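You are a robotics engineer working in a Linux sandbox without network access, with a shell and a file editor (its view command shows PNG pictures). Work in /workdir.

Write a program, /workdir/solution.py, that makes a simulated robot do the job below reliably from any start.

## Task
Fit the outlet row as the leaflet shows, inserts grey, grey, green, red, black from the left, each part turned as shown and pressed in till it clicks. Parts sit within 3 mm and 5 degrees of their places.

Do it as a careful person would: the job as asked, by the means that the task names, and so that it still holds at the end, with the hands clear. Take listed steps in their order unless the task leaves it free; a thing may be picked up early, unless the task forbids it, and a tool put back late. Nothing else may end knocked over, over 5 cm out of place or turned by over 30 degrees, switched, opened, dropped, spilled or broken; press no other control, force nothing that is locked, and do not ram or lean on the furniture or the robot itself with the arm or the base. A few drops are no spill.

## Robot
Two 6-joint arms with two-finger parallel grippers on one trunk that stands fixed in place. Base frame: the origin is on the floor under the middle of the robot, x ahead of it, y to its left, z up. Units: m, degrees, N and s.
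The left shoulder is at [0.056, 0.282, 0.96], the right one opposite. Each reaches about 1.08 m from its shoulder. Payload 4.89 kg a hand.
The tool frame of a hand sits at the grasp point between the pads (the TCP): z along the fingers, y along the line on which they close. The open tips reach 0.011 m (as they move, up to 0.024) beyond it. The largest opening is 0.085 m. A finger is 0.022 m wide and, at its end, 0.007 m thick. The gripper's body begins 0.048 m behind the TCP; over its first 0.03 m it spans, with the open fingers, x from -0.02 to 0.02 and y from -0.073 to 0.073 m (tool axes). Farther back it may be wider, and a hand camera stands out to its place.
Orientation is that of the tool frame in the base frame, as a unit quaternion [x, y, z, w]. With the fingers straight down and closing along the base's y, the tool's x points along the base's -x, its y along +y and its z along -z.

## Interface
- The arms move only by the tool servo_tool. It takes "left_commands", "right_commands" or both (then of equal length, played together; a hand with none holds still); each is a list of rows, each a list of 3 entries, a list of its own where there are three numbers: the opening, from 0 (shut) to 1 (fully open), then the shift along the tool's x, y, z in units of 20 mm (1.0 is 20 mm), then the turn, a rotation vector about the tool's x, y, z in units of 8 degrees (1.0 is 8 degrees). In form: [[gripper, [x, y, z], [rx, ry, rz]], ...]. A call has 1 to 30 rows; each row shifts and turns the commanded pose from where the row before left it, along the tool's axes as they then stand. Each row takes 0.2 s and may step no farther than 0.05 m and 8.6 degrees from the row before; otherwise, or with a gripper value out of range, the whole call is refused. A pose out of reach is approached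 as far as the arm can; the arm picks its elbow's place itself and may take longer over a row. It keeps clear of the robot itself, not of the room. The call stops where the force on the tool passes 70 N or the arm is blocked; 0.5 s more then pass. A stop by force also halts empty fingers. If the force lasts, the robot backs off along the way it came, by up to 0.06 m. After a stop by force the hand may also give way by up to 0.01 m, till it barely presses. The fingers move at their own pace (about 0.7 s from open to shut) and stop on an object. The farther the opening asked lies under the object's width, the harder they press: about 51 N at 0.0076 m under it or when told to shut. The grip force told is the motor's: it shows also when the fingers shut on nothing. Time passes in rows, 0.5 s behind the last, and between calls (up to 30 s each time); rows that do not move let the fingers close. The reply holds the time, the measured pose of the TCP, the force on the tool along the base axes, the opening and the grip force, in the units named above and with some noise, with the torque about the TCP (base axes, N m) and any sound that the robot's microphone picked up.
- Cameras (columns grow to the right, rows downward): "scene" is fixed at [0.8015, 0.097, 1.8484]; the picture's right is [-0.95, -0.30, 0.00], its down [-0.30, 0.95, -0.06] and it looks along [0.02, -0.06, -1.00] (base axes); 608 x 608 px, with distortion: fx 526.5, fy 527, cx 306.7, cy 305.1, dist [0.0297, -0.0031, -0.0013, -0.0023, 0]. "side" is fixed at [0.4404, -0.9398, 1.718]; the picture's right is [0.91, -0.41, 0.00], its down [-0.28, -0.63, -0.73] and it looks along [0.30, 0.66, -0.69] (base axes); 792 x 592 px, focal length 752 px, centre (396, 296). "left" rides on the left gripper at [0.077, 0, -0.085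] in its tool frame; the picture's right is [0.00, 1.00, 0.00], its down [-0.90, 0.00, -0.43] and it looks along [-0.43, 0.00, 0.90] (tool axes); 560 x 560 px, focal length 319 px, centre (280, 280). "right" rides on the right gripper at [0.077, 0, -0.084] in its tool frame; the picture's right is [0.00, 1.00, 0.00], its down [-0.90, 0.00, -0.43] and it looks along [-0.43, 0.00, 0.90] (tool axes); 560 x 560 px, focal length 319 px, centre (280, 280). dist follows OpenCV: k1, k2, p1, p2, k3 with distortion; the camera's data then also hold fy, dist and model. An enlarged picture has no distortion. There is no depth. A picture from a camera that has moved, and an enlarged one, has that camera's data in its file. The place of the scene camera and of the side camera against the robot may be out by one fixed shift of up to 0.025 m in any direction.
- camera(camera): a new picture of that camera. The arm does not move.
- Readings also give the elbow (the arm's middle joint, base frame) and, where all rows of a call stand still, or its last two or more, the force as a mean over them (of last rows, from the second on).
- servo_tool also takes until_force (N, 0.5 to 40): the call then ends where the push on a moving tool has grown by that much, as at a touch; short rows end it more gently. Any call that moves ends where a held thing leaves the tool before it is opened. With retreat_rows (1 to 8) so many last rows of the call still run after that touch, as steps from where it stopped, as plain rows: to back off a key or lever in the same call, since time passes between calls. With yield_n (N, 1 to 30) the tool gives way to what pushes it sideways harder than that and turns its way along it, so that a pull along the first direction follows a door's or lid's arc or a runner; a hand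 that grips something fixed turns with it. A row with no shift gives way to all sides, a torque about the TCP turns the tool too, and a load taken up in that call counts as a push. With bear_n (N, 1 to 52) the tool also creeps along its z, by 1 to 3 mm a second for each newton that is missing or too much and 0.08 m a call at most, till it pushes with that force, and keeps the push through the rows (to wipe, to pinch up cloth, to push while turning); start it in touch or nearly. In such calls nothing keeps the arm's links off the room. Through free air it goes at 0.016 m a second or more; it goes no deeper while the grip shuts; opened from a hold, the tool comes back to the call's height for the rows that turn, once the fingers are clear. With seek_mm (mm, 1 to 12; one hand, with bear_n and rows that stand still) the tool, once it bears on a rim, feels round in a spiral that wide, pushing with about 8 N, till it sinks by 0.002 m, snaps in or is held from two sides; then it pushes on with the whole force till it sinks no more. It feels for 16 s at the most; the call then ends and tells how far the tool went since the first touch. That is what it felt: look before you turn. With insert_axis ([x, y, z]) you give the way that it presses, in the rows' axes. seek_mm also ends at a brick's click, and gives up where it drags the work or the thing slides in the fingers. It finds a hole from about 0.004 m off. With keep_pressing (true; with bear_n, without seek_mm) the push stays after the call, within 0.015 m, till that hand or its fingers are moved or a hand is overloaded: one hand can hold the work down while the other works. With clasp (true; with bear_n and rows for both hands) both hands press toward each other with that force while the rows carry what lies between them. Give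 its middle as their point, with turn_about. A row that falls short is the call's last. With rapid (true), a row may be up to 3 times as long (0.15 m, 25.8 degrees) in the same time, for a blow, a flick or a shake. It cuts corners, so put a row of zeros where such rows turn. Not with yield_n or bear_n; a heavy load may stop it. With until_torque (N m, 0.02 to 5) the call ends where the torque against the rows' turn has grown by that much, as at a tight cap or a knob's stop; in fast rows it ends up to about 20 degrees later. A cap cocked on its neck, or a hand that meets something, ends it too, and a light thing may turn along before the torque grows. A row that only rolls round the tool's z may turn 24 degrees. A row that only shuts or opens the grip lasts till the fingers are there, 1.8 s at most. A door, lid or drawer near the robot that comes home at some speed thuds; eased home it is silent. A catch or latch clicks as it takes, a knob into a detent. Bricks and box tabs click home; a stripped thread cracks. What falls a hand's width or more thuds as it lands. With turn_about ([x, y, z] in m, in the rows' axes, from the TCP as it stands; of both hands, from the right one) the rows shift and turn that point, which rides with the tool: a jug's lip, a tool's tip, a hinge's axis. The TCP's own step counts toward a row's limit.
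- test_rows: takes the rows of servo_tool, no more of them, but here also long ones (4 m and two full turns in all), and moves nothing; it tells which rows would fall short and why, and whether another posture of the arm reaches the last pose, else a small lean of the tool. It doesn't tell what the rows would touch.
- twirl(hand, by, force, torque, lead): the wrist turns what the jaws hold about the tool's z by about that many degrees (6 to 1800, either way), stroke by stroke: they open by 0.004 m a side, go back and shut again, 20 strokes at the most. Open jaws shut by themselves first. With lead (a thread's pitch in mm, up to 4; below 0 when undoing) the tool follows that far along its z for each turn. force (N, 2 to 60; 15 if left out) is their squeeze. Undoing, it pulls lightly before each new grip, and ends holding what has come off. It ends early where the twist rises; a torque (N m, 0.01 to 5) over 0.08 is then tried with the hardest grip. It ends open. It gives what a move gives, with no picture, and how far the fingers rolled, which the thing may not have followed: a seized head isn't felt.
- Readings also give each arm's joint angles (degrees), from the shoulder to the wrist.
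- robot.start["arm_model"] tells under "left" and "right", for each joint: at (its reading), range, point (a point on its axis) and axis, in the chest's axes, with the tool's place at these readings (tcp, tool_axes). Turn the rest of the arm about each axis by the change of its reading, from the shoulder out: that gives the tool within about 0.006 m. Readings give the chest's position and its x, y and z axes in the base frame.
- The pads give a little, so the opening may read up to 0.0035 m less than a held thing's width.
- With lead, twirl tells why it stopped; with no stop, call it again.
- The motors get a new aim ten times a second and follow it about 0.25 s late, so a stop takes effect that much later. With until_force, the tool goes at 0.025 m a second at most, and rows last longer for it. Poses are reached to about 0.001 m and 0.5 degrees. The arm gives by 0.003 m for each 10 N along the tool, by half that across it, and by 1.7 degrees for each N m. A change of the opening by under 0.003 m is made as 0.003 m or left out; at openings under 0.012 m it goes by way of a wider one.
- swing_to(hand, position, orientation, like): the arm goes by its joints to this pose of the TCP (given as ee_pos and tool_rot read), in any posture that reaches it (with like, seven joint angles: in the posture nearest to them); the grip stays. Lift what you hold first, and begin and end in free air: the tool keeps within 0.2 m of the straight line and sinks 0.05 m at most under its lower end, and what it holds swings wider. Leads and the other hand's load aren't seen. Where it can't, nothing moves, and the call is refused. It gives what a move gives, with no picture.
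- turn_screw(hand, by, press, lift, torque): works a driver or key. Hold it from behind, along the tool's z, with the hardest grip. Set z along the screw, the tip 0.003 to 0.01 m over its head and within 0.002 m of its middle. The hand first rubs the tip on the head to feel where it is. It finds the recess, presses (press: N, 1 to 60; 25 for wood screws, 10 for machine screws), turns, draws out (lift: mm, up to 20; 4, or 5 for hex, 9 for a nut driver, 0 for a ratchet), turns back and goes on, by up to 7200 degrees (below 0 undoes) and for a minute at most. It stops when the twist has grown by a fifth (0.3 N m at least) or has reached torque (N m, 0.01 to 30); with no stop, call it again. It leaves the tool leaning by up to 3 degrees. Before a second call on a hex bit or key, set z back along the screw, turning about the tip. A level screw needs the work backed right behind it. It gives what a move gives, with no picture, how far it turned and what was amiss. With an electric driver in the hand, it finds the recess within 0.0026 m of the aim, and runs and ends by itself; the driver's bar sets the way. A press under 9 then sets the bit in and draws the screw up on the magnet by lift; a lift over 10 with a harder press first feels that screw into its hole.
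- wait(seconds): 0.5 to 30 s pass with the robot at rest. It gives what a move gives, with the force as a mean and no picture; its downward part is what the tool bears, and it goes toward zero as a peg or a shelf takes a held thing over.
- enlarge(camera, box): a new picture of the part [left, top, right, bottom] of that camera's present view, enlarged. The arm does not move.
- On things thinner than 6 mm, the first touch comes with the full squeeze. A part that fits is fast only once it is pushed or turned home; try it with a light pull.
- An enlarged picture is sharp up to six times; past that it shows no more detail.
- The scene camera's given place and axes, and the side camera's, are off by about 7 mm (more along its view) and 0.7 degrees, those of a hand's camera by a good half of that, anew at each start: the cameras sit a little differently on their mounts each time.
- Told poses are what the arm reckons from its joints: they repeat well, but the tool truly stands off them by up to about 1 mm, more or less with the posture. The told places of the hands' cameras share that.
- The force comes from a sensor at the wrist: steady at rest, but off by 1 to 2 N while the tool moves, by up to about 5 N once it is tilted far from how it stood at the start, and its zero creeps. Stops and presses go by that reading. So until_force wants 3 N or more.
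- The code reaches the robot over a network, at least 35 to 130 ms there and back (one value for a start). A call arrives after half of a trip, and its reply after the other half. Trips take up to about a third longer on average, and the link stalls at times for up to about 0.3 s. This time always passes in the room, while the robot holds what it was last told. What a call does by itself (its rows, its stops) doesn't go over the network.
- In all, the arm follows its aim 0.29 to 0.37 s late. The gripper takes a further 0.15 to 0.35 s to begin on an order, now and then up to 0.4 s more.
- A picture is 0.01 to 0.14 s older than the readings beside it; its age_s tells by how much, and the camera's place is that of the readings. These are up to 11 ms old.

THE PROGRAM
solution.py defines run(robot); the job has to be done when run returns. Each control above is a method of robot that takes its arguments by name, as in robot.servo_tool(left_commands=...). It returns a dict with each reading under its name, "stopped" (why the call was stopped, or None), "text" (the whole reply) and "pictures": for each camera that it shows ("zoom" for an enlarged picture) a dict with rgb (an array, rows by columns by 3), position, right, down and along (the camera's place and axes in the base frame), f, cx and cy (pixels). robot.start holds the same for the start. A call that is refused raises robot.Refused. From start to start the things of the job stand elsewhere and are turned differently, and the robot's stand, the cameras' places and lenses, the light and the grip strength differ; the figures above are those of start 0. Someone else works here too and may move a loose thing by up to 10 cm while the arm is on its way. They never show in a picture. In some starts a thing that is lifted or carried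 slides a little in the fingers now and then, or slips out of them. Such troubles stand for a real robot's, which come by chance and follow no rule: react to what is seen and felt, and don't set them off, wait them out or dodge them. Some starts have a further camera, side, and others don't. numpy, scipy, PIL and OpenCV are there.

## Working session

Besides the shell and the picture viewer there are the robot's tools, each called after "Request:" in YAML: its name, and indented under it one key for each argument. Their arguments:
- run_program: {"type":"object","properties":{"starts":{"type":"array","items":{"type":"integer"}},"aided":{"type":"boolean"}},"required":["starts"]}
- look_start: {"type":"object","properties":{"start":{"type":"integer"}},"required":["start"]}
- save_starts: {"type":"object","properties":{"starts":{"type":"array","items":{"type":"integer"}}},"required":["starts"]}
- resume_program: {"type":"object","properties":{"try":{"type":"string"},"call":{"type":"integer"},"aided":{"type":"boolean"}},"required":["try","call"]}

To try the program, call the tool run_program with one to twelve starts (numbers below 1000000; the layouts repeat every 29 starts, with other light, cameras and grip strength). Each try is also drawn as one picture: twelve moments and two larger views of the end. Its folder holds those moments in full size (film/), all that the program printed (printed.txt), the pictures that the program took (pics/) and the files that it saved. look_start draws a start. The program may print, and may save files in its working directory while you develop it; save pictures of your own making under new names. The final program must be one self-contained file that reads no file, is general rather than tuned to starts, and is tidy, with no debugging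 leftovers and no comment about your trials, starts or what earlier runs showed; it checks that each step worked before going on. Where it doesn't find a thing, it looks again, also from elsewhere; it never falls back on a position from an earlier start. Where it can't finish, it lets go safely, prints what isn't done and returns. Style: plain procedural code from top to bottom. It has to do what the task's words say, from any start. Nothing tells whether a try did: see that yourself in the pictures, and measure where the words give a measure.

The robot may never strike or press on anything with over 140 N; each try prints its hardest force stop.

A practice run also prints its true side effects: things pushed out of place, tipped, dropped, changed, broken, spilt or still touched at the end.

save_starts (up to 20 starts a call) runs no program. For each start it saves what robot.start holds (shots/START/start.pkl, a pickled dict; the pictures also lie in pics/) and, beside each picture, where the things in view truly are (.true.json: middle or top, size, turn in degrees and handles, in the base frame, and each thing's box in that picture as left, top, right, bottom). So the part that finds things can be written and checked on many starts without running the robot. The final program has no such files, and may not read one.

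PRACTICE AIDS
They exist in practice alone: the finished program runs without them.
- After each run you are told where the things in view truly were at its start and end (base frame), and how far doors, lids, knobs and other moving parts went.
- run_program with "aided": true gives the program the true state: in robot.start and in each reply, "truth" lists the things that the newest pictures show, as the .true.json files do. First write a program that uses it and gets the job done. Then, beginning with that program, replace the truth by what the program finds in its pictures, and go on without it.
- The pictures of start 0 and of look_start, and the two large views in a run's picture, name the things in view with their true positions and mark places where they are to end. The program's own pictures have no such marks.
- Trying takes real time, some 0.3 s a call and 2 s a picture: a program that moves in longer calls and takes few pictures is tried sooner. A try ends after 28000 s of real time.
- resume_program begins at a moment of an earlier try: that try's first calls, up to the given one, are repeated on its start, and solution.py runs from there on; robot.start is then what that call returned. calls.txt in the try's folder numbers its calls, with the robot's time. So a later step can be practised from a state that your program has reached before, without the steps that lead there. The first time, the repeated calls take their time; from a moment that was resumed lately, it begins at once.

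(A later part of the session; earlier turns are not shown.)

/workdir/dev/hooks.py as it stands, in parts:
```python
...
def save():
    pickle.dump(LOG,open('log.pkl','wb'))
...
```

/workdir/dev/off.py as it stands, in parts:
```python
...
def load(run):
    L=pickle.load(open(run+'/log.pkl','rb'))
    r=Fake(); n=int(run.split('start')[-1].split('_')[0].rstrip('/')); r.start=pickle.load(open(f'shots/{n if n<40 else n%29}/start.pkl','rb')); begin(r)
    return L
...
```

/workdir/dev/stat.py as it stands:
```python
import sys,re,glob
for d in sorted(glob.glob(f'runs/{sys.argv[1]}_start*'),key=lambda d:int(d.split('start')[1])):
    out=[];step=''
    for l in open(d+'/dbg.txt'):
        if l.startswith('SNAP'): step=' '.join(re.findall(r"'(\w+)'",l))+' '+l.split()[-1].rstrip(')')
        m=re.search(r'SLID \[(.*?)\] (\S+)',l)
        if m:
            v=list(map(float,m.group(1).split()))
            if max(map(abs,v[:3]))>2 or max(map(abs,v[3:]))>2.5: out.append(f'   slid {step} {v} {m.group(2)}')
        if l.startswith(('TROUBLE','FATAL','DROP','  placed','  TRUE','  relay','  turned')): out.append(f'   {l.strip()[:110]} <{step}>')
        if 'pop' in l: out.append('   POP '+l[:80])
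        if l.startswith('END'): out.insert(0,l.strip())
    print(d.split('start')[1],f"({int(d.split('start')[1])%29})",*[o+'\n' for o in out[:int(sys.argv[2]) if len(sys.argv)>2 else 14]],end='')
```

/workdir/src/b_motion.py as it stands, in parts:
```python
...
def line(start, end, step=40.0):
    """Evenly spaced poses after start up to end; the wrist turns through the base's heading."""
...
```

Request:
run_program:
  starts: [105,106,107,108,109,110,111,112,113,114,115,116]

```text
start 105: the program ran to its end; ended at 820 s after 491 calls; force stops 0; side effects: none; picture: runs/032_start105/film.png
truly, at the start (base frame, m): flush box middle [0.923, 0.29, 0.762], turned -60.0 degrees; flush box middle [0.689, 0.092, 0.762], turned -99.0 degrees; flush box middle [0.707, -0.004, 0.762], turned -87.0 degrees; flush box middle [0.711, -0.106, 0.762], turned -87.0 degrees; flush box middle [0.927, -0.253, 0.762], turned -78.0 degrees; power insert middle [0.717, 0.224, 0.758], turned -28.0 degrees; power insert middle [0.866, 0.413, 0.758], turned -110.0 degrees; charger insert middle [0.819, 0.303, 0.758], turned -99.0 degrees; aerial insert middle [0.975, 0.398, 0.761], turned 12.0 degrees; data insert middle [0.677, 0.366, 0.758], turned -90.0 degrees; network jack middle [0.701, -0.178, 0.748], turned -96.0 degrees; network jack middle [0.649, -0.184, 0.748], turned -94.0 degrees; five-way frame middle [0.938, -0.009, 0.746], turned -91.0 degrees; power cover middle [0.739, -0.431, 0.747], turned -122.0 degrees; power cover middle [0.819, -0.289, 0.747], turned -23.0 degrees; charger cover middle [0.731, -0.288, 0.747], turned -110.0 degrees
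truly, at the end (base frame, m): flush box middle [0.82, 0.142, 0.772], turned -90.0 degrees; flush box middle [0.82, 0.071, 0.772], turned -90.0 degrees; flush box middle [0.82, 0.0, 0.772], turned -90.0 degrees; flush box middle [0.82, -0.071, 0.772], turned -90.0 degrees; flush box middle [0.82, -0.142, 0.772], turned -90.0 degrees; power insert middle [0.82, 0.142, 0.786], turned -90.0 degrees; power insert middle [0.82, 0.071, 0.786], turned -90.0 degrees; charger insert middle [0.82, 0.0, 0.786], turned -90.0 degrees; aerial insert middle [0.82, -0.071, 0.789], turned -90.0 degrees; data insert middle [0.82, -0.142, 0.786], turned -90.0 degrees; network jack middle [0.82, -0.131, 0.807], turned -91.0 degrees; network jack middle [0.82, -0.153, 0.807], turned -90.0 degrees; five-way frame middle [0.82, 0.0, 0.803], turned -90.0 degrees; power cover middle [0.82, 0.071, 0.805], turned -90.0 degrees; power cover middle [0.82, 0.142, 0.805], turned -89.0 degrees; charger cover middle [0.82, 0.0, 0.805], turned -90.0 degrees
solution.py:427: RuntimeWarning: invalid value encountered in scalar divide
  return min(on_edge[group].sum() / max(seen[group].sum(), 0.4 * min(group.sum(), 60))
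18 fitted

start 106: the program ran to its end; ended at 944 s after 549 calls; force stops 0; side effects: none; picture: runs/032_start106/film.png
truly, at the start (base frame, m): flush box middle [0.973, 0.274, 0.762], turned -101.0 degrees; flush box middle [0.695, 0.147, 0.762], turned -86.0 degrees; flush box middle [0.695, 0.005, 0.762], turned -72.0 degrees; flush box middle [0.691, -0.099, 0.762], turned -79.0 degrees; flush box middle [0.931, -0.246, 0.762], turned -105.0 degrees; power insert middle [0.71, 0.263, 0.758], turned -27.0 degrees; power insert middle [0.839, 0.394, 0.758], turned -101.0 degrees; charger insert middle [0.839, 0.28, 0.758], turned -88.0 degrees; aerial insert middle [1.029, 0.376, 0.761], turned -25.0 degrees; data insert middle [0.679, 0.417, 0.758], turned -66.0 degrees; network jack middle [0.677, -0.192, 0.748], turned -90.0 degrees; network jack middle [0.715, -0.21, 0.748], turned -91.0 degrees; five-way frame middle [0.947, 0.014, 0.746], turned -89.0 degrees; power cover middle [0.691, -0.418, 0.747], turned -54.0 degrees; power cover middle [0.789, -0.254, 0.747], turned -4.0 degrees; charger cover middle [0.675, -0.306, 0.747], turned -80.0 degrees
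truly, at the end (base frame, m): flush box middle [0.82, 0.142, 0.772], turned -90.0 degrees; flush box middle [0.82, 0.071, 0.772], turned -90.0 degrees; flush box middle [0.82, 0.0, 0.772], turned -90.0 degrees; flush box middle [0.82, -0.071, 0.772], turned -90.0 degrees; flush box middle [0.82, -0.142, 0.772], turned -90.0 degrees; power insert middle [0.82, 0.142, 0.786], turned -90.0 degrees; power insert middle [0.82, 0.071, 0.786], turned -90.0 degrees; charger insert middle [0.82, 0.0, 0.786], turned -90.0 degrees; aerial insert middle [0.82, -0.071, 0.789], turned -91.0 degrees; data insert middle [0.82, -0.142, 0.786], turned -90.0 degrees; network jack middle [0.82, -0.132, 0.807], turned -90.0 degrees; network jack middle [0.82, -0.153, 0.807], turned -90.0 degrees; five-way frame middle [0.82, 0.0, 0.803], turned -90.0 degrees; power cover middle [0.82, 0.071, 0.805], turned -90.0 degrees; power cover middle [0.82, 0.142, 0.805], turned -90.0 degrees; charger cover middle [0.82, 0.0, 0.805], turned -90.0 degrees
solution.py:427: RuntimeWarning: invalid value encountered in scalar divide
  return min(on_edge[group].sum() / max(seen[group].sum(), 0.4 * min(group.sum(), 60))
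18 fitted

start 107: the program ran to its end; ended at 908 s after 566 calls; force stops 0; side effects: none; picture: runs/032_start107/film.png
truly, at the start (base frame, m): flush box middle [0.954, 0.256, 0.762], turned -81.0 degrees; flush box middle [0.672, 0.105, 0.762], turned -100.0 degrees; flush box middle [0.7, -0.009, 0.762], turned -105.0 degrees; flush box middle [0.697, -0.116, 0.762], turned -79.0 degrees; flush box middle [0.933, -0.28, 0.762], turned -97.0 degrees; power insert middle [0.688, 0.263, 0.758], turned -23.0 degrees; power insert middle [0.876, 0.421, 0.758], turned -81.0 degrees; charger insert middle [0.834, 0.282, 0.758], turned -89.0 degrees; aerial insert middle [0.998, 0.354, 0.761], turned 20.0 degrees; data insert middle [0.688, 0.413, 0.758], turned -99.0 degrees; network jack middle [0.751, -0.234, 0.748], turned -93.0 degrees; network jack middle [0.833, -0.221, 0.748], turned -82.0 degrees; five-way frame middle [0.948, -0.009, 0.746], turned -91.0 degrees; power cover middle [0.727, -0.41, 0.747], turned -56.0 degrees; power cover middle [0.849, -0.286, 0.747], turned 0.0 degrees; charger cover middle [0.737, -0.295, 0.747], turned -99.0 degrees
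truly, at the end (base frame, m): flush box middle [0.82, 0.142, 0.772], turned -90.0 degrees; flush box middle [0.82, 0.071, 0.772], turned -90.0 degrees; flush box middle [0.82, 0.0, 0.772], turned -90.0 degrees; flush box middle [0.82, -0.071, 0.772], turned -90.0 degrees; flush box middle [0.82, -0.142, 0.772], turned -90.0 degrees; power insert middle [0.82, 0.142, 0.786], turned -90.0 degrees; power insert middle [0.82, 0.071, 0.786], turned -90.0 degrees; charger insert middle [0.82, 0.0, 0.786], turned -90.0 degrees; aerial insert middle [0.82, -0.071, 0.789], turned -90.0 degrees; data insert middle [0.82, -0.142, 0.786], turned -90.0 degrees; network jack middle [0.82, -0.132, 0.807], turned -90.0 degrees; network jack middle [0.82, -0.153, 0.807], turned -90.0 degrees; five-way frame middle [0.82, 0.0, 0.803], turned -90.0 degrees; power cover middle [0.82, 0.071, 0.805], turned -90.0 degrees; power cover middle [0.82, 0.142, 0.805], turned -90.0 degrees; charger cover middle [0.82, 0.0, 0.805], turned -90.0 degrees
18 fitted

start 108: the program ran to its end; ended at 870 s after 506 calls; force stops 0; side effects: none; picture: runs/032_start108/film.png
truly, at the start (base frame, m): flush box middle [0.935, 0.242, 0.762], turned -89.0 degrees; flush box middle [0.7, 0.09, 0.762], turned -88.0 degrees; flush box middle [0.707, -0.007, 0.762], turned -84.0 degrees; flush box middle [0.666, -0.098, 0.762], turned -89.0 degrees; flush box middle [0.921, -0.251, 0.762], turned -86.0 degrees; power insert middle [0.7, 0.254, 0.758], turned 21.0 degrees; power insert middle [0.831, 0.422, 0.758], turned -96.0 degrees; charger insert middle [0.83, 0.31, 0.758], turned -82.0 degrees; aerial insert middle [0.939, 0.408, 0.761], turned 5.0 degrees; data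 insert middle [0.717, 0.401, 0.758], turned -68.0 degrees; network jack middle [0.754, -0.241, 0.748], turned -100.0 degrees; network jack middle [0.764, -0.278, 0.748], turned -121.0 degrees; five-way frame middle [0.953, -0.012, 0.746], turned -90.0 degrees; power cover middle [0.677, -0.395, 0.747], turned -96.0 degrees; power cover middle [0.833, -0.273, 0.747], turned -15.0 degrees; charger cover middle [0.696, -0.288, 0.747], turned -79.0 degrees
truly, at the end (base frame, m): flush box middle [0.82, 0.142, 0.772], turned -90.0 degrees; flush box middle [0.82, 0.071, 0.772], turned -90.0 degrees; flush box middle [0.82, 0.0, 0.772], turned -90.0 degrees; flush box middle [0.82, -0.071, 0.772], turned -90.0 degrees; flush box middle [0.82, -0.142, 0.772], turned -90.0 degrees; power insert middle [0.82, 0.142, 0.786], turned -90.0 degrees; power insert middle [0.82, 0.071, 0.786], turned -90.0 degrees; charger insert middle [0.82, 0.0, 0.786], turned -90.0 degrees; aerial insert middle [0.82, -0.071, 0.789], turned -90.0 degrees; data insert middle [0.82, -0.142, 0.786], turned -90.0 degrees; network jack middle [0.82, -0.132, 0.807], turned -90.0 degrees; network jack middle [0.82, -0.153, 0.807], turned -90.0 degrees; five-way frame middle [0.82, 0.0, 0.803], turned -90.0 degrees; power cover middle [0.82, 0.071, 0.805], turned -90.0 degrees; power cover middle [0.82, 0.142, 0.805], turned -90.0 degrees; charger cover middle [0.82, 0.0, 0.805], turned -90.0 degrees
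solution.py:427: RuntimeWarning: invalid value encountered in scalar divide
  return min(on_edge[group].sum() / max(seen[group].sum(), 0.4 * min(group.sum(), 60))
18 fitted

start 109: the program ran to its end; ended at 468 s after 268 calls; force stops 0; side effects: none; picture: runs/032_start109/film.png
truly, at the start (base frame, m): flush box middle [0.922, 0.28, 0.762], turned -96.0 degrees; flush box middle [0.701, 0.106, 0.762], turned -88.0 degrees; flush box middle [0.677, 0.0, 0.762], turned -116.0 degrees; flush box middle [0.708, -0.105, 0.762], turned -86.0 degrees; flush box middle [0.955, -0.285, 0.762], turned -87.0 degrees; power insert middle [0.714, 0.235, 0.758], turned 25.0 degrees; power insert middle [0.842, 0.372, 0.758], turned -87.0 degrees; charger insert middle [0.831, 0.267, 0.758], turned -90.0 degrees; aerial insert middle [1.048, 0.312, 0.761], turned -25.0 degrees; data insert middle [0.719, 0.367, 0.758], turned -114.0 degrees; network jack middle [0.732, -0.171, 0.748], turned -57.0 degrees; network jack middle [0.699, -0.221, 0.748], turned -101.0 degrees; five-way frame middle [0.941, 0.01, 0.746], turned -90.0 degrees; power cover middle [0.73, -0.433, 0.747], turned -108.0 degrees; power cover middle [0.836, -0.278, 0.747], turned -25.0 degrees; charger cover middle [0.741, -0.305, 0.747], turned -87.0 degrees
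truly, at the end (base frame, m): flush box middle [0.82, 0.142, 0.772], turned -90.0 degrees; flush box middle [0.82, 0.071, 0.772], turned -90.0 degrees; flush box middle [0.82, 0.0, 0.772], turned -90.0 degrees; flush box middle [0.82, -0.071, 0.772], turned -90.0 degrees; flush box middle [0.82, -0.142, 0.772], turned -90.0 degrees; power insert middle [0.82, 0.142, 0.786], turned -90.0 degrees; power insert middle [0.82, 0.071, 0.786], turned -90.0 degrees; charger insert middle [0.82, 0.0, 0.786], turned -90.0 degrees; aerial insert middle [1.048, 0.312, 0.761], turned -25.0 degrees; data insert middle [0.719, 0.367, 0.758], turned -114.0 degrees; network jack middle [0.732, -0.171, 0.748], turned -57.0 degrees; network jack middle [0.699, -0.221, 0.748], turned -101.0 degrees; five-way frame middle [0.941, 0.01, 0.746], turned -90.0 degrees; power cover middle [0.73, -0.433, 0.747], turned -108.0 degrees; power cover middle [0.836, -0.278, 0.747], turned -25.0 degrees; charger cover middle [0.741, -0.305, 0.747], turned -87.0 degrees
solution.py:427: RuntimeWarning: invalid value encountered in scalar divide
  return min(on_edge[group].sum() / max(seen[group].sum(), 0.4 * min(group.sum(), 60))
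8 fitted

start 110: the program ran to its end; ended at 858 s after 532 calls; force stops 0; side effects: none; picture: runs/032_start110/film.png
truly, at the start (base frame, m): flush box middle [0.915, 0.241, 0.762], turned -73.0 degrees; flush box middle [0.703, 0.113, 0.762], turned -107.0 degrees; flush box middle [0.707, 0.001, 0.762], turned -78.0 degrees; flush box middle [0.706, -0.118, 0.762], turned -91.0 degrees; flush box middle [0.998, -0.276, 0.762], turned -91.0 degrees; power insert middle [0.671, 0.221, 0.758], turned -8.0 degrees; power insert middle [0.862, 0.406, 0.758], turned -76.0 degrees; charger insert middle [0.783, 0.255, 0.758], turned -84.0 degrees; aerial insert middle [0.96, 0.363, 0.761], turned -2.0 degrees; data insert middle [0.694, 0.384, 0.758], turned -57.0 degrees; network jack middle [0.824, -0.133, 0.748], turned -87.0 degrees; network jack middle [0.707, -0.193, 0.748], turned -80.0 degrees; five-way frame middle [0.937, -0.015, 0.746], turned -91.0 degrees; power cover middle [0.821, -0.448, 0.747], turned -82.0 degrees; power cover middle [0.784, -0.309, 0.747], turned -7.0 degrees; charger cover middle [0.677, -0.289, 0.747], turned -69.0 degrees
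truly, at the end (base frame, m): flush box middle [0.82, 0.142, 0.772], turned -90.0 degrees; flush box middle [0.82, 0.071, 0.772], turned -90.0 degrees; flush box middle [0.82, 0.0, 0.772], turned -90.0 degrees; flush box middle [0.82, -0.071, 0.772], turned -90.0 degrees; flush box middle [0.82, -0.142, 0.772], turned -90.0 degrees; power insert middle [0.82, 0.142, 0.786], turned -90.0 degrees; power insert middle [0.82, 0.071, 0.786], turned -90.0 degrees; charger insert middle [0.82, 0.0, 0.786], turned -90.0 degrees; aerial insert middle [0.82, -0.071, 0.789], turned -90.0 degrees; data insert middle [0.82, -0.142, 0.786], turned -90.0 degrees; network jack middle [0.82, -0.132, 0.807], turned -90.0 degrees; network jack middle [0.82, -0.153, 0.807], turned -90.0 degrees; five-way frame middle [0.82, 0.0, 0.803], turned -90.0 degrees; power cover middle [0.82, 0.071, 0.805], turned -90.0 degrees; power cover middle [0.82, 0.142, 0.805], turned -90.0 degrees; charger cover middle [0.82, 0.0, 0.805], turned -90.0 degrees
18 fitted

start 111: the program ran to its end; ended at 1062 s after 518 calls; force stops 0; side effects: none; picture: runs/032_start111/film.png
truly, at the start (base frame, m): flush box middle [0.864, 0.247, 0.762], turned -110.0 degrees; flush box middle [0.706, 0.089, 0.762], turned -96.0 degrees; flush box middle [0.665, -0.015, 0.762], turned -84.0 degrees; flush box middle [0.696, -0.113, 0.762], turned -82.0 degrees; flush box middle [0.919, -0.255, 0.762], turned -83.0 degrees; power insert middle [0.718, 0.303, 0.758], turned 1.0 degrees; power insert middle [0.818, 0.374, 0.758], turned -95.0 degrees; charger insert middle [0.697, 0.205, 0.758], turned -77.0 degrees; aerial insert middle [0.919, 0.362, 0.761], turned 9.0 degrees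; data insert middle [0.676, 0.414, 0.758], turned -74.0 degrees; network jack middle [0.813, -0.132, 0.748], turned -94.0 degrees; network jack middle [0.708, -0.233, 0.748], turned -72.0 degrees; five-way frame middle [0.938, -0.013, 0.746], turned -89.0 degrees; power cover middle [0.717, -0.405, 0.747], turned -65.0 degrees; power cover middle [0.828, -0.319, 0.747], turned -26.0 degrees; charger cover middle [0.711, -0.307, 0.747], turned -112.0 degrees
truly, at the end (base frame, m): flush box middle [0.82, 0.142, 0.772], turned 180.0 degrees; flush box middle [0.82, 0.0, 0.772], turned -90.0 degrees; flush box middle [0.82, 0.071, 0.772], turned -90.0 degrees; flush box middle [0.82, -0.071, 0.772], turned -90.0 degrees; flush box middle [0.82, -0.142, 0.772], turned -90.0 degrees; power insert middle [0.82, 0.142, 0.786], turned -89.0 degrees; power insert middle [0.82, 0.071, 0.786], turned -90.0 degrees; charger insert middle [0.82, 0.0, 0.786], turned -90.0 degrees; aerial insert middle [0.843, 0.336, 0.769], turned 4.0 degrees; data insert middle [0.676, 0.414, 0.758], turned -74.0 degrees; network jack middle [0.821, -0.24, 0.748], turned -90.0 degrees; network jack middle [0.708, -0.233, 0.748], turned -72.0 degrees; five-way frame middle [0.938, -0.013, 0.746], turned -89.0 degrees; power cover middle [0.717, -0.405, 0.747], turned -65.0 degrees; power cover middle [0.828, -0.319, 0.747], turned -26.0 degrees; charger cover middle [0.711, -0.307, 0.747], turned -112.0 degrees
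solution.py:427: RuntimeWarning: invalid value encountered in scalar divide
  return min(on_edge[group].sum() / max(seen[group].sum(), 0.4 * min(group.sum(), 60))
8 fitted

start 112: the program ran to its end; ended at 996 s after 570 calls; force stops 0; side effects: none; picture: runs/032_start112/film.png
truly, at the start (base frame, m): flush box middle [0.948, 0.253, 0.762], turned -87.0 degrees; flush box middle [0.704, 0.114, 0.762], turned -106.0 degrees; flush box middle [0.676, 0.014, 0.762], turned -89.0 degrees; flush box middle [0.711, -0.087, 0.762], turned -83.0 degrees; flush box middle [0.969, -0.269, 0.762], turned -85.0 degrees; power insert middle [0.696, 0.264, 0.758], turned 5.0 degrees; power insert middle [0.833, 0.383, 0.758], turned -106.0 degrees; charger insert middle [0.797, 0.246, 0.758], turned -99.0 degrees; aerial insert middle [0.944, 0.39, 0.761], turned -10.0 degrees; data insert middle [0.693, 0.367, 0.758], turned -95.0 degrees; network jack middle [0.65, -0.164, 0.748], turned -73.0 degrees; network jack middle [0.714, -0.17, 0.748], turned -71.0 degrees; five-way frame middle [0.953, 0.003, 0.746], turned -89.0 degrees; power cover middle [0.674, -0.414, 0.747], turned -115.0 degrees; power cover middle [0.869, -0.263, 0.747], turned -1.0 degrees; charger cover middle [0.731, -0.294, 0.747], turned -84.0 degrees
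truly, at the end (base frame, m): flush box middle [0.82, 0.142, 0.772], turned -90.0 degrees; flush box middle [0.82, 0.071, 0.772], turned -90.0 degrees; flush box middle [0.82, -0.071, 0.772], turned -90.0 degrees; flush box middle [0.82, 0.0, 0.772], turned -90.0 degrees; flush box middle [0.82, -0.142, 0.772], turned -90.0 degrees; power insert middle [0.82, 0.142, 0.786], turned -90.0 degrees; power insert middle [0.82, 0.071, 0.786], turned -90.0 degrees; charger insert middle [0.82, 0.0, 0.786], turned -90.0 degrees; aerial insert middle [0.82, -0.071, 0.789], turned -90.0 degrees; data insert middle [0.82, -0.142, 0.786], turned -90.0 degrees; network jack middle [0.82, -0.132, 0.807], turned -90.0 degrees; network jack middle [0.82, -0.153, 0.807], turned -90.0 degrees; five-way frame middle [0.82, 0.0, 0.803], turned -90.0 degrees; power cover middle [0.82, 0.071, 0.805], turned -90.0 degrees; power cover middle [0.82, 0.142, 0.805], turned -91.0 degrees; charger cover middle [0.82, 0.0, 0.805], turned -90.0 degrees
solution.py:427: RuntimeWarning: invalid value encountered in scalar divide
  return min(on_edge[group].sum() / max(seen[group].sum(), 0.4 * min(group.sum(), 60))
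18 fitted

start 113: the program ran to its end; ended at 849 s after 489 calls; force stops 0; side effects: none; picture: runs/032_start113/film.png
truly, at the start (base frame, m): flush box middle [0.927, 0.265, 0.762], turned -94.0 degrees; flush box middle [0.684, 0.102, 0.762], turned -99.0 degrees; flush box middle [0.705, 0.004, 0.762], turned -94.0 degrees; flush box middle [0.667, -0.12, 0.762], turned -89.0 degrees; flush box middle [1.007, -0.265, 0.762], turned -89.0 degrees; power insert middle [0.689, 0.239, 0.758], turned 25.0 degrees; power insert middle [0.803, 0.436, 0.758], turned -85.0 degrees; charger insert middle [0.819, 0.291, 0.758], turned -108.0 degrees; aerial insert middle [0.922, 0.37, 0.761], turned -15.0 degrees; data insert middle [0.68, 0.391, 0.758], turned -107.0 degrees; network jack middle [0.767, -0.237, 0.748], turned -87.0 degrees; network jack middle [0.711, -0.187, 0.748], turned -61.0 degrees; five-way frame middle [0.952, 0.017, 0.746], turned -89.0 degrees; power cover middle [0.776, -0.443, 0.747], turned -55.0 degrees; power cover middle [0.805, -0.329, 0.747], turned 10.0 degrees; charger cover middle [0.685, -0.301, 0.747], turned -122.0 degrees
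truly, at the end (base frame, m): flush box middle [0.82, 0.142, 0.772], turned -90.0 degrees; flush box middle [0.82, 0.071, 0.772], turned -90.0 degrees; flush box middle [0.82, 0.0, 0.772], turned -90.0 degrees; flush box middle [0.82, -0.071, 0.772], turned -90.0 degrees; flush box middle [0.82, -0.142, 0.772], turned -90.0 degrees; power insert middle [0.82, 0.142, 0.786], turned -90.0 degrees; power insert middle [0.82, 0.071, 0.786], turned -90.0 degrees; charger insert middle [0.82, 0.0, 0.786], turned -90.0 degrees; aerial insert middle [0.82, -0.071, 0.789], turned -90.0 degrees; data insert middle [0.82, -0.142, 0.786], turned -90.0 degrees; network jack middle [0.82, -0.132, 0.807], turned -90.0 degrees; network jack middle [0.82, -0.153, 0.807], turned -90.0 degrees; five-way frame middle [0.82, 0.0, 0.803], turned -90.0 degrees; power cover middle [0.82, 0.071, 0.805], turned -90.0 degrees; power cover middle [0.82, 0.142, 0.805], turned -90.0 degrees; charger cover middle [0.82, 0.0, 0.805], turned -90.0 degrees
18 fitted

start 114: the program ran to its end; ended at 954 s after 525 calls; force stops 0; side effects: none; picture: runs/032_start114/film.png
truly, at the start (base frame, m): flush box middle [0.965, 0.264, 0.762], turned -110.0 degrees; flush box middle [0.691, 0.098, 0.762], turned -92.0 degrees; flush box middle [0.667, 0.006, 0.762], turned -94.0 degrees; flush box middle [0.672, -0.092, 0.762], turned -91.0 degrees; flush box middle [0.944, -0.245, 0.762], turned -87.0 degrees; power insert middle [0.681, 0.209, 0.758], turned 7.0 degrees; power insert middle [0.86, 0.413, 0.758], turned -75.0 degrees; charger insert middle [0.796, 0.273, 0.758], turned -78.0 degrees; aerial insert middle [0.967, 0.398, 0.761], turned -15.0 degrees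; data insert middle [0.693, 0.365, 0.758], turned -106.0 degrees; network jack middle [0.735, -0.122, 0.748], turned -87.0 degrees; network jack middle [0.641, -0.18, 0.748], turned -88.0 degrees; five-way frame middle [0.95, 0.017, 0.746], turned -89.0 degrees; power cover middle [0.733, -0.407, 0.747], turned -109.0 degrees; power cover middle [0.854, -0.309, 0.747], turned -32.0 degrees; charger cover middle [0.74, -0.302, 0.747], turned -119.0 degrees
truly, at the end (base frame, m): flush box middle [0.82, 0.142, 0.772], turned -90.0 degrees; flush box middle [0.82, 0.071, 0.772], turned -90.0 degrees; flush box middle [0.82, 0.0, 0.772], turned -90.0 degrees; flush box middle [0.82, -0.071, 0.772], turned -90.0 degrees; flush box middle [0.82, -0.142, 0.772], turned -90.0 degrees; power insert middle [0.82, 0.142, 0.786], turned -90.0 degrees; power insert middle [0.82, 0.071, 0.786], turned -90.0 degrees; charger insert middle [0.82, 0.0, 0.786], turned -90.0 degrees; aerial insert middle [0.82, -0.071, 0.789], turned -90.0 degrees; data insert middle [0.82, -0.142, 0.786], turned -90.0 degrees; network jack middle [0.82, -0.132, 0.807], turned -90.0 degrees; network jack middle [0.82, -0.153, 0.807], turned -90.0 degrees; five-way frame middle [0.82, 0.0, 0.803], turned -90.0 degrees; power cover middle [0.82, 0.071, 0.805], turned -90.0 degrees; power cover middle [0.82, 0.142, 0.805], turned -90.0 degrees; charger cover middle [0.82, 0.0, 0.805], turned -90.0 degrees
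18 fitted

start 115: the program ran to its end; ended at 928 s after 497 calls; force stops 0; side effects: none; picture: runs/032_start115/film.png
truly, at the start (base frame, m): flush box middle [0.934, 0.249, 0.762], turned -69.0 degrees; flush box middle [0.694, 0.121, 0.762], turned -114.0 degrees; flush box middle [0.674, -0.01, 0.762], turned -96.0 degrees; flush box middle [0.689, -0.102, 0.762], turned -86.0 degrees; flush box middle [1.005, -0.268, 0.762], turned -58.0 degrees; power insert middle [0.722, 0.298, 0.758], turned 12.0 degrees; power insert middle [0.846, 0.381, 0.758], turned -65.0 degrees; charger insert middle [0.837, 0.264, 0.758], turned -92.0 degrees; aerial insert middle [0.963, 0.405, 0.761], turned 6.0 degrees; data insert middle [0.718, 0.408, 0.758], turned -80.0 degrees; network jack middle [0.726, -0.191, 0.748], turned -71.0 degrees; network jack middle [0.647, -0.245, 0.748], turned -73.0 degrees; five-way frame middle [0.935, 0.004, 0.746], turned -89.0 degrees; power cover middle [0.704, -0.375, 0.747], turned -94.0 degrees; power cover middle [0.814, -0.273, 0.747], turned -4.0 degrees; charger cover middle [0.729, -0.294, 0.747], turned -88.0 degrees
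truly, at the end (base frame, m): flush box middle [0.82, 0.142, 0.772], turned -90.0 degrees; flush box middle [0.82, 0.071, 0.772], turned -90.0 degrees; flush box middle [0.82, 0.0, 0.772], turned -90.0 degrees; flush box middle [0.82, -0.071, 0.772], turned -90.0 degrees; flush box middle [0.82, -0.142, 0.772], turned -90.0 degrees; power insert middle [0.82, 0.142, 0.786], turned -90.0 degrees; power insert middle [0.82, 0.071, 0.786], turned -90.0 degrees; charger insert middle [0.82, 0.0, 0.786], turned -90.0 degrees; aerial insert middle [0.82, -0.071, 0.789], turned -90.0 degrees; data insert middle [0.778, 0.447, 0.768], turned -97.0 degrees; network jack middle [0.726, -0.191, 0.748], turned -71.0 degrees; network jack middle [0.647, -0.245, 0.748], turned -73.0 degrees; five-way frame middle [0.935, 0.004, 0.746], turned -89.0 degrees; power cover middle [0.704, -0.375, 0.747], turned -94.0 degrees; power cover middle [0.814, -0.273, 0.747], turned -4.0 degrees; charger cover middle [0.729, -0.294, 0.747], turned -88.0 degrees
solution.py:427: RuntimeWarning: invalid value encountered in scalar divide
  return min(on_edge[group].sum() / max(seen[group].sum(), 0.4 * min(group.sum(), 60))
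9 fitted

start 116: the program ran to its end; ended at 1021 s after 651 calls; force stops 0; side effects: none; picture: runs/032_start116/film.png
truly, at the start (base frame, m): flush box middle [1.001, 0.244, 0.762], turned -96.0 degrees; flush box middle [0.675, 0.104, 0.762], turned -75.0 degrees; flush box middle [0.708, -0.006, 0.762], turned -87.0 degrees; flush box middle [0.689, -0.1, 0.762], turned -80.0 degrees; flush box middle [0.933, -0.259, 0.762], turned -88.0 degrees; power insert middle [0.683, 0.214, 0.758], turned -12.0 degrees; power insert middle [0.818, 0.414, 0.758], turned -102.0 degrees; charger insert middle [0.821, 0.302, 0.758], turned -68.0 degrees; aerial insert middle [0.976, 0.375, 0.761], turned 5.0 degrees; data insert middle [0.691, 0.377, 0.758], turned -57.0 degrees; network jack middle [0.727, -0.173, 0.748], turned -61.0 degrees; network jack middle [0.712, -0.225, 0.748], turned -85.0 degrees; five-way frame middle [0.95, 0.0, 0.746], turned -90.0 degrees; power cover middle [0.662, -0.421, 0.747], turned -92.0 degrees; power cover middle [0.803, -0.245, 0.747], turned 18.0 degrees; charger cover middle [0.715, -0.285, 0.747], turned -105.0 degrees
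truly, at the end (base frame, m): flush box middle [0.82, 0.142, 0.772], turned -90.0 degrees; flush box middle [0.82, 0.071, 0.772], turned -90.0 degrees; flush box middle [0.82, 0.0, 0.772], turned -90.0 degrees; flush box middle [0.82, -0.071, 0.772], turned -90.0 degrees; flush box middle [0.82, -0.142, 0.772], turned -90.0 degrees; power insert middle [0.82, 0.142, 0.786], turned -90.0 degrees; power insert middle [0.82, 0.071, 0.786], turned -90.0 degrees; charger insert middle [0.82, 0.0, 0.786], turned -90.0 degrees; aerial insert middle [0.82, -0.071, 0.789], turned -90.0 degrees; data insert middle [0.82, -0.142, 0.786], turned -90.0 degrees; network jack middle [0.82, -0.132, 0.807], turned -90.0 degrees; network jack middle [0.82, -0.153, 0.807], turned -90.0 degrees; five-way frame middle [0.82, 0.0, 0.803], turned -90.0 degrees; power cover middle [0.727, -0.178, 0.747], turned 70.0 degrees; power cover middle [0.82, 0.142, 0.805], turned -90.0 degrees; charger cover middle [0.715, -0.285, 0.747], turned -105.0 degrees
solution.py:427: RuntimeWarning: invalid value encountered in scalar divide
  return min(on_edge[group].sum() / max(seen[group].sum(), 0.4 * min(group.sum(), 60))
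14 fitted
```

```bash
cd /workdir; python dev/stat.py 032 9; for s in 109 111 115 116; do grep -E "left the tool" runs/032_start$s/dbg.txt | cut -c1-120 | head -3; done
```

```text
105 (18) END 18 fitted
106 (19) END 18 fitted
    TROUBLE 363 81 the jack did not click <jack 131.5>
107 (20) END 18 fitted
    TROUBLE 356 78 the jack did not click <jack 131.5>
    TROUBLE 377 82 the fingers did not close on the jack <jack 131.5>
108 (21) END 18 fitted
    TROUBLE 136 44 the box is not where it was <box -142.0>
109 (22) END 8 fitted
    TROUBLE 265 65 the insert cannot be got at <insert red 71.0>
    TROUBLE 266 65 the insert cannot be got at <insert red 71.0>
    TROUBLE 266 65 the insert cannot be got at <insert red 71.0>
    TROUBLE 266 65 the insert cannot be got at <insert red 71.0>
    TROUBLE 266 65 the insert cannot be got at <insert red 71.0>
    TROUBLE 266 65 the insert cannot be got at <insert red 71.0>
    TROUBLE 266 65 the insert cannot be got at <insert red 71.0>
    TROUBLE 266 65 the insert cannot be got at <insert red 71.0>
110 (23) END 18 fitted
    TROUBLE 268 67 the insert is not where it was <insert red 71.0>
    TROUBLE 320 79 the insert slipped out of the fingers <insert black 142.0>
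    slid cover grey -142.0 [0.0, -0.7, -4.5, -3.8, -0.0, 0.2] 0.94
111 (24) END 8 fitted
    slid box 0.0 [1.0, -0.2, -5.3, -0.0, 0.0, 0.0] 0.98
    TROUBLE 169 50 the box is not where it was <box 142.0>
    TROUBLE 206 59 the insert slipped out of the fingers <insert grey -142.0>
    TROUBLE 303 78 the insert slipped out of the fingers <insert red 71.0>
    placed insert 0.55 False <insert red 71.0>
    placed insert 0.55 False <insert red 71.0>
    placed insert 0.55 False <insert red 71.0>
    placed insert 0.55 False <insert red 71.0>
112 (25) END 18 fitted
    TROUBLE 390 83 the jack did not click <jack 131.5>
113 (26) END 18 fitted
    TROUBLE 85 38 the box is not where it was <box -71.0>
114 (27) END 18 fitted
    slid box -142.0 [-0.3, -0.0, -2.1, -0.7, 0.0, 0.0] 1.0
    TROUBLE 402 88 the fingers met something on the way to the cover <cover green 0.0>
    slid cover green 0.0 [0.6, 0.0, -2.3, 0.2, 0.0, -0.1] 0.91
    relay right 20 [75.0 -120.0 0.0] <cover red 71.0>
    TROUBLE 453 100 the cover slipped out of the fingers <cover red 71.0>
    TROUBLE 493 109 the cover slipped out of the fingers <cover black 142.0>
115 (28) END 9 fitted
    TROUBLE 304 72 the insert slipped out of the fingers <insert black 142.0>
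    placed insert 0.55 False <insert black 142.0>
    placed insert 0.55 False <insert black 142.0>
    placed insert 0.55 False <insert black 142.0>
    placed insert 0.55 False <insert black 142.0>
    placed insert 0.55 False <insert black 142.0>
    placed insert 0.55 False <insert black 142.0>
    TROUBLE 402 121 the insert was not found again <insert black 142.0>
116 (0) END 14 fitted
    slid insert grey -142.0 [-0.1, -0.0, -3.7, -0.1, -0.0, -0.0] 0.8
    relay right 15 [135.0 -120.0 0.0] <jack 131.5>
    TROUBLE 393 86 the cover slipped out of the fingers <cover grey -71.0>
    placed cover 1.0 [727.6 -177.7 739.6] yaw 69.5 <cover grey -71.0>
    placed cover 0.55 False <cover grey -71.0>
    placed cover 1.0 [727.4 -177.5 739.5] yaw 69.4 tilt [0.1 -0.6] <cover grey -71.0>
    placed cover 0.99 [727.6 -177.9 739.6] yaw 69.5 tilt [0.2 -0.4] <cover grey -71.0>
    placed cover 1.0 [727.6 -178.1 739.7] yaw 69.6 tilt [0.3 0.1] <cover grey -71.0>
   206 376s l [717.6 302.0 848.9] e [-0.9 0.1 -0.2] [0.0 -0.1 0.0] F [-0.1 -0.4 0.1] w 62.1 0 stopped in row 4 (left han
   303 533s l [888.2 225.7 859.7] e [68.0 297.6 10.9] [0.2 -0.5 67.7] F [0.3 0.7 -0.7] w 61.5 0 stopped in row 5 (left h
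   304 495s l [714.9 407.0 860.0] e [-0.2 -0.4 -0.4] [-0.0 0.0 0.0] F [0.4 0.2 -0.7] w 59.9 0 stopped in row 5 (left han
   393 696s r [737.5 -184.2 862.1] e [-83.0 -255.4 6.5] [0.0 0.0 -0.9] F [0.5 0.1 -0.6] w 46.0 0 stopped in row 7 (right
```

```bash
cd /workdir && for s in 032_start110 032_start111 032_start114 029_start39 032_start115; do echo "== $s"; grep -B3 -A4 -E "slipped" runs/$s/dbg.txt | grep -E "gripped|direct|inspect|left the" | grep -v "\[10[0-9][0-9]\..* 0\.  *\]" | cut -c1-135; done; echo; grep -B4 -A8 "did not close" runs/032_start107/dbg.txt | cut -c1-150; grep -B4 -A12 "fingers met" runs/032_start114/dbg.txt | cut -c1-150; grep -A4 "SNAP.*red" runs/032_start109/dbg.txt | head -8
```

```text
== 032_start110
  inspect left insert black [693.4 384.5 740.1] yaw -57.0 [0.83 1.  ] [0.83]
  gripped 68.7 38.1 [0.0 0.5 -0.2]
   320 516s l [690.5 383.2 859.4] e [-0.4 -0.1 -0.1] [-0.0 -0.4 -0.1] F [-0.5 -0.2 0.2] w 62.1 0 stopped in row 5 (left hand): the held
  inspect left insert black [714.0 391.6 740.3] yaw -113.6 [1. 1.] [1.]
  direct left 10 [711.2 392.8 775.2] yaw -23.6 tilt [-9.1 4.0]
  inspect left insert black [714.4 391.8 740.2] yaw -113.6 [0.81 0.94] [0.81]
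== 032_start111
  inspect left insert grey [718.5 301.8 739.7] yaw 1.0 [0.85 1.  ] [0.82]
  gripped 68.7 25.6 [-0.0 0.1 0.3]
   206 376s l [717.6 302.0 848.9] e [-0.9 0.1 -0.2] [0.0 -0.1 0.0] F [-0.1 -0.4 0.1] w 62.1 0 stopped in row 4 (left hand): the held th
  inspect left insert grey [718.9 301.3 739.5] yaw 2.6 [0.81 1.  ] [0.98]
  direct left 0 [718.9 301.3 774.7] yaw 92.6
  inspect left insert grey [718.9 302.1 739.5] yaw 2.6 [0.96 1.  ] [0.96]
  inspect left insert red [919.8 361.7 739.4] yaw 8.8 [1. 1.] [1.]
  gripped 68.7 25.7 [0.6 -0.1 -0.3]
   303 533s l [888.2 225.7 859.7] e [68.0 297.6 10.9] [0.2 -0.5 67.7] F [0.3 0.7 -0.7] w 61.5 0 stopped in row 5 (left hand): the held 
  inspect left cover green [1054.1 172.5 739.5] yaw -91.2 [0.46 0.08] [0.52]
== 032_start114
  inspect right cover red [699.8 -75.9 739.6] yaw -89.9 [1. 1.] [1.]
  gripped 54.7 26.8 [-0.0 0.1 0.4]
   453 834s r [700.2 -75.7 854.2] e [0.4 0.1 -7.6] [-0.0 0.0 -0.0] F [0.3 0.6 -0.3] w 47.9 0 stopped in row 4 (right hand): the held th
  inspect right cover red [693.7 -69.2 739.7] yaw -79.7 [1. 1.] [1.17]
  direct right 0 [693.7 -69.2 767.0] yaw 10.3
  inspect right cover red [693.9 -69.2 739.6] yaw -79.6 [1. 1.] [1.]
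  inspect right cover black [909.2 -411.0 739.7] yaw 26.9 [1.   0.75] [1.]
  gripped 54.7 29.4 [-0.5 0.2 0.0]
   493 898s r [908.8 -410.8 860.9] e [0.1 -0.0 -0.5] [-0.1 -0.1 0.0] F [0.4 0.8 -0.8] w 48.8 0 stopped in row 5 (right hand): the held 
  inspect right cover black [907.6 -409.9 739.8] yaw 23.4 [1.   0.81] [1.04]
  direct right 0 [907.6 -409.9 767.1] yaw 23.4
  inspect right cover black [908.1 -410.3 739.8] yaw 23.5 [1.   0.75] [1.]
== 029_start39
  inspect left box None [943.3 243.5 739.9] yaw -110.1 [1.] []
  gripped 69.3 35.8 [0.0 0.2 0.3]
   141 238s l [942.6 243.4 879.8] e [-0.7 -0.3 -0.1] [-0.0 -0.2 -0.0] F [-0.5 0.6 0.2] w 62.4 0 stopped in row 5 (left hand): the held 
== 032_start115
  inspect left insert black [718.1 408.4 740.4] yaw -80.2 [0.82 1.  ] [0.82]
  gripped 68.9 39.7 [-0.0 -0.5 0.9]
   304 495s l [714.9 407.0 860.0] e [-0.2 -0.4 -0.4] [-0.0 0.0 0.0] F [0.4 0.2 -0.7] w 59.9 0 stopped in row 5 (left hand): the held th

SNAP 372 ('jack', None, 131.5)
  direct right 0 [750.3 -234.0 773.9] yaw 87.1
  inspect right jack None [750.7 -234.0 739.8] yaw -93.1 [1.] [0.42]
  gripped 9.7 0.0 [0.0 0.2 -0.6]
TROUBLE 377 82 the fingers did not close on the jack
SNAP 378 ('jack', None, 131.5)
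  inspect right jack None [818.1 -237.0 739.8] yaw -92.2 [0.92] [0.42]
  direct right 0 [818.1 -237.0 773.9] yaw 87.8
  inspect right jack None [818.0 -236.1 739.8] yaw -92.3 [1.] [0.42]
  gripped 16.7 46.1 [-1.0 0.1 -0.1]
  held [-0.21 -0.19 0.16] 1.0 free [-0.3 -0.2 0.2 -0.0 0.7 0.1] 1.0
  goal [0.11 0.28 -0.21] 0.93
  left over 5.7 of 6.2 [-0.6 -0.2 -5.7 -0.1 0.2 0.2]
  press right [0.3 -1.1] click
SNAP 398 ('cover', 'green', 0.0)
  direct right 0 [740.1 -302.3 766.9] yaw -29.3
  inspect right cover green [739.9 -302.4 739.6] yaw -119.3 [1. 1.] [1.]
TROUBLE 402 88 the fingers met something on the way to the cover
SNAP 403 ('cover', 'green', 0.0)
  inspect right cover green [694.8 -336.4 739.5] yaw -121.1 [1. 1.] [1.06]
  direct right 0 [694.8 -336.4 766.8] yaw -31.1
  inspect right cover green [694.6 -336.6 739.6] yaw -121.1 [1. 1.] [1.]
  gripped 54.7 26.7 [0.1 -0.2 0.1]
  held [0.44 -1.73 -1.82] 0.47 SLID [0.6 0.0 -2.3 0.2 0.0 -0.1] 0.91
  goal [0.31 0.03 -0.00] 0.5
  left over 10.7 of 10.4 [0.2 0.5 -10.7 -0.1 -0.2 0.4]
  held [-0.21 0.14 0.14] 0.83 free [-0.2 0.2 -0.2 -0.2 0.0 0.1] 0.83
  goal [0.54 0.28 -0.00] 0.89
  left over 1.5 of 10.4 [-0.5 0.3 -1.6 -0.1 0.2 0.3]
  press right [0.2 -0.3 -1.0] click
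SNAP 265 ('insert', 'red', 71.0)
TROUBLE 265 65 the insert cannot be got at
SNAP 266 ('insert', 'red', 71.0)
TROUBLE 266 65 the insert cannot be got at
SNAP 266 ('insert', 'red', 71.0)
TROUBLE 266 65 the insert cannot be got at
SNAP 266 ('insert', 'red', 71.0)
TROUBLE 266 65 the insert cannot be got at
```

```bash
cd /workdir && cat > dev/pics.py <<'E'
import sys,pickle,numpy as np
from PIL import Image,ImageDraw
# pics.py cols W run:idx,idx ...
cols,W=int(sys.argv[1]),int(sys.argv[2]);items=[]
for a in sys.argv[3:]:
    r,ii=a.split(':');L=pickle.load(open(f'/workdir/runs/{r}/log.pkl','rb'))
    items+=[(r,int(i),L[int(i)]['pic']['rgb']) for i in ii.split(',')]
im=Image.new('RGB',(W*cols,W*((len(items)+cols-1)//cols)))
for k,(r,i,p) in enumerate(items):
    a=Image.fromarray(p).resize((W,W),Image.LANCZOS); ImageDraw.Draw(a).text((3,3),f"{r} {i}",fill=(255,255,0)); im.paste(a,((k%cols)*W,(k//cols)*W))
im.save('/tmp/m.png')
E
python dev/pics.py 3 500 032_start111:78,79,80 032_start115:72,73,74 032_start116:86,87,88
```

```text
(no output)
```

View /tmp/m.png

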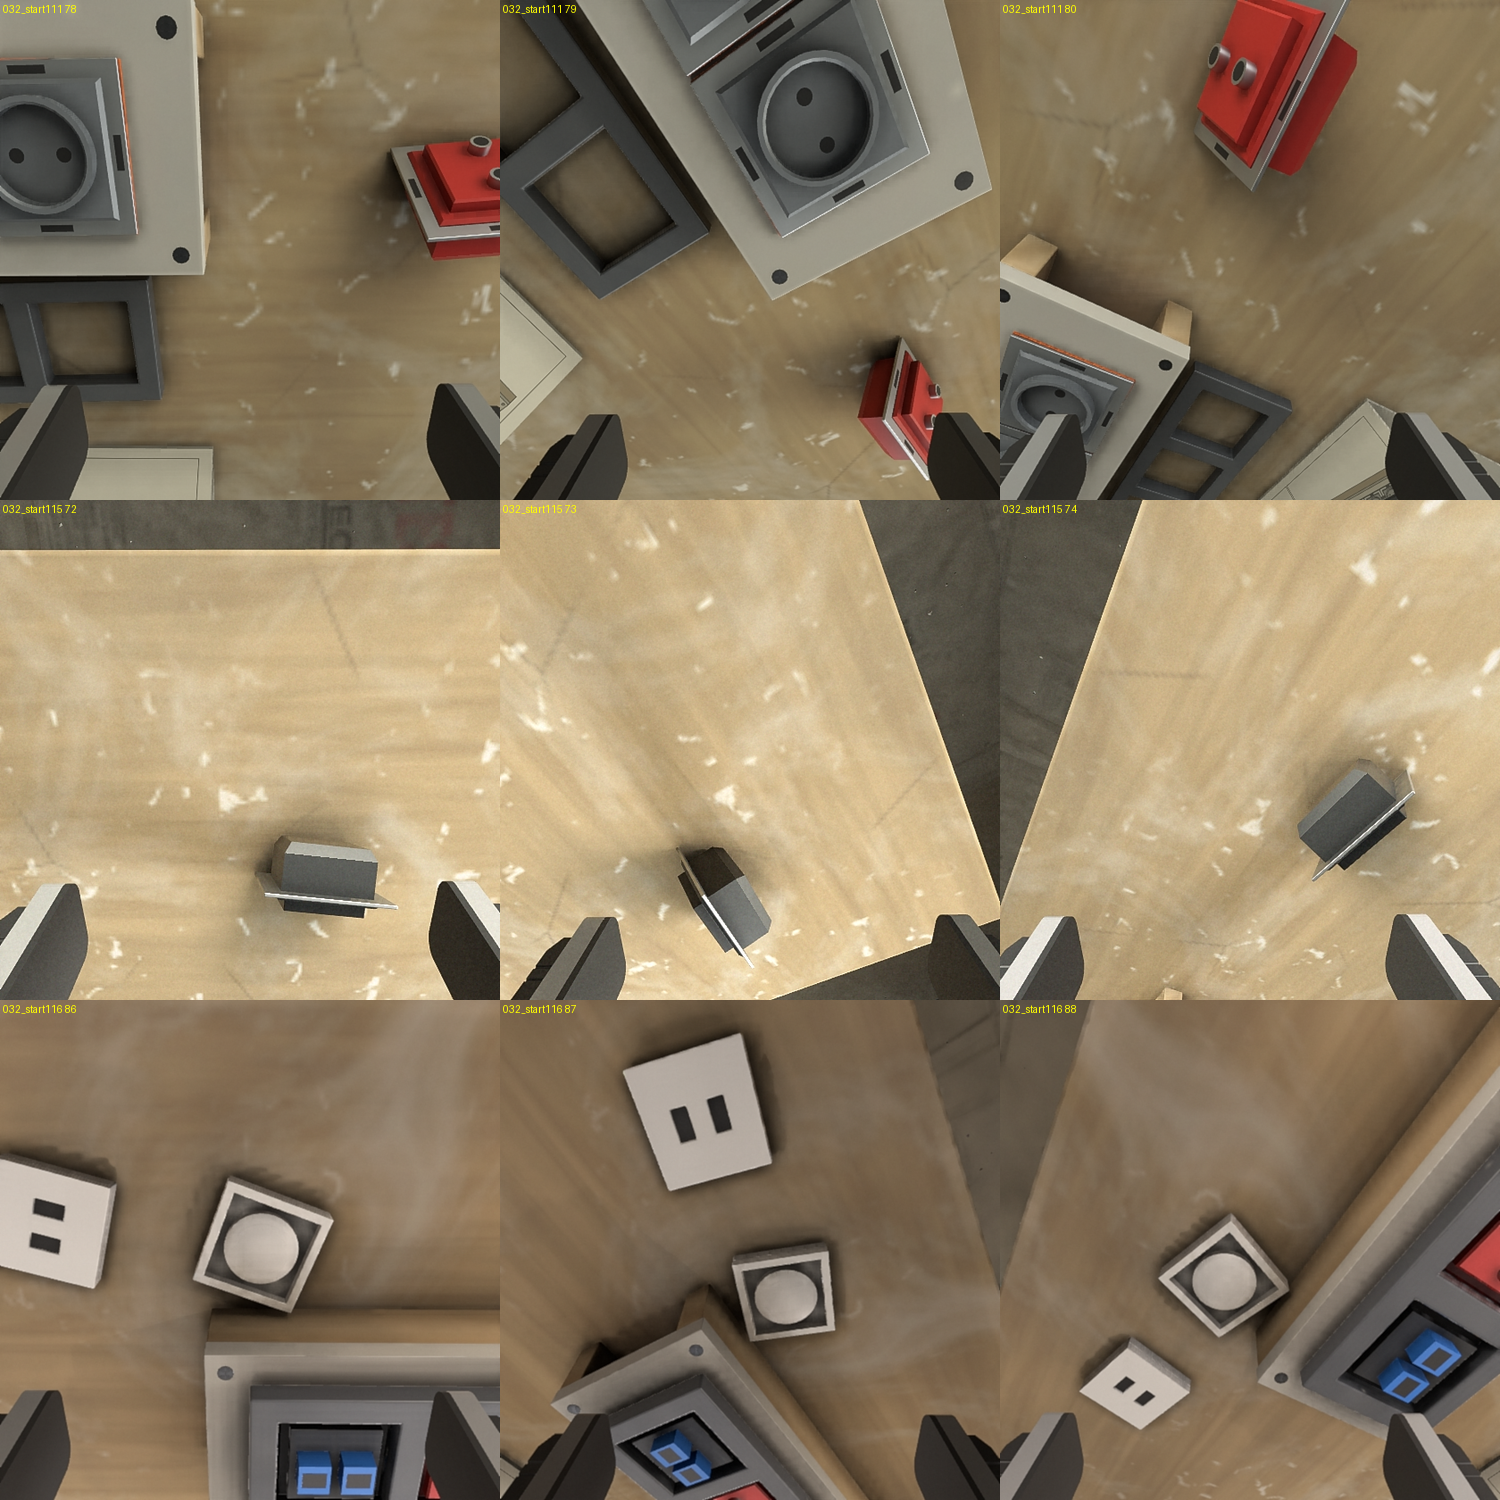

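```bash
cd /workdir && python - <<'E'
import pickle,numpy as np,cv2,json
ims=[]
for n in (16,22,14,19,0,1):
    s=pickle.load(open(f'shots/{n}/start.pkl','rb'));p=s['pictures']['scene']
    X,Y=np.meshgrid(np.arange(0.65,-0.65,-0.0025),np.arange(1.4,0.55,-0.0025))
    P=np.dstack([Y,X,np.full_like(X,0.74)])-p['position']
    u=P@np.array(p['right'])/(P@np.array(p['along']))*p['f']+p['cx'];v=P@np.array(p['down'])/(P@np.array(p['along']))*p['f']+p['cy']
    im=cv2.remap(p['rgb'][...,::-1].copy(),u.astype('f'),v.astype('f'),cv2.INTER_LINEAR)
    for y in (-0.265,0.265): cv2.line(im,(int((0.65-y)/0.0025),130),(int((0.65-y)/0.0025),154),(0,0,255),1)
    cv2.putText(im,str(n),(5,20),0,0.7,(0,255,255),2); ims.append(im)
cv2.imwrite('/tmp/m.png',np.vstack([np.hstack(ims[:3]),np.hstack(ims[3:])]))
for n in range(29):
    for t in json.load(open(f'shots/{n}/pics/000_scene.true.json'))['things']:
        if t['centre'][0]>0.985 : print(n,t['name'],t['centre'][:2],t['yaw'],end='; ')
E
```

```text
0 flush box [1.001, 0.244] -96.0; 7 flush box [1.017, -0.263] -116.0; 8 aerial insert [1.045, 0.285] 33.0; 11 aerial insert [0.997, 0.365] 7.0; 12 aerial insert [1.005, 0.39] 12.0; 14 aerial insert [1.024, 0.371] -31.0; 16 aerial insert [1.05, 0.244] -13.0; 19 aerial insert [1.029, 0.376] -25.0; 20 aerial insert [0.998, 0.354] 20.0; 22 aerial insert [1.048, 0.312] -25.0; 23 flush box [0.998, -0.276] -91.0; 26 flush box [1.007, -0.265] -89.0; 28 flush box [1.005, -0.268] -58.0; 
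```

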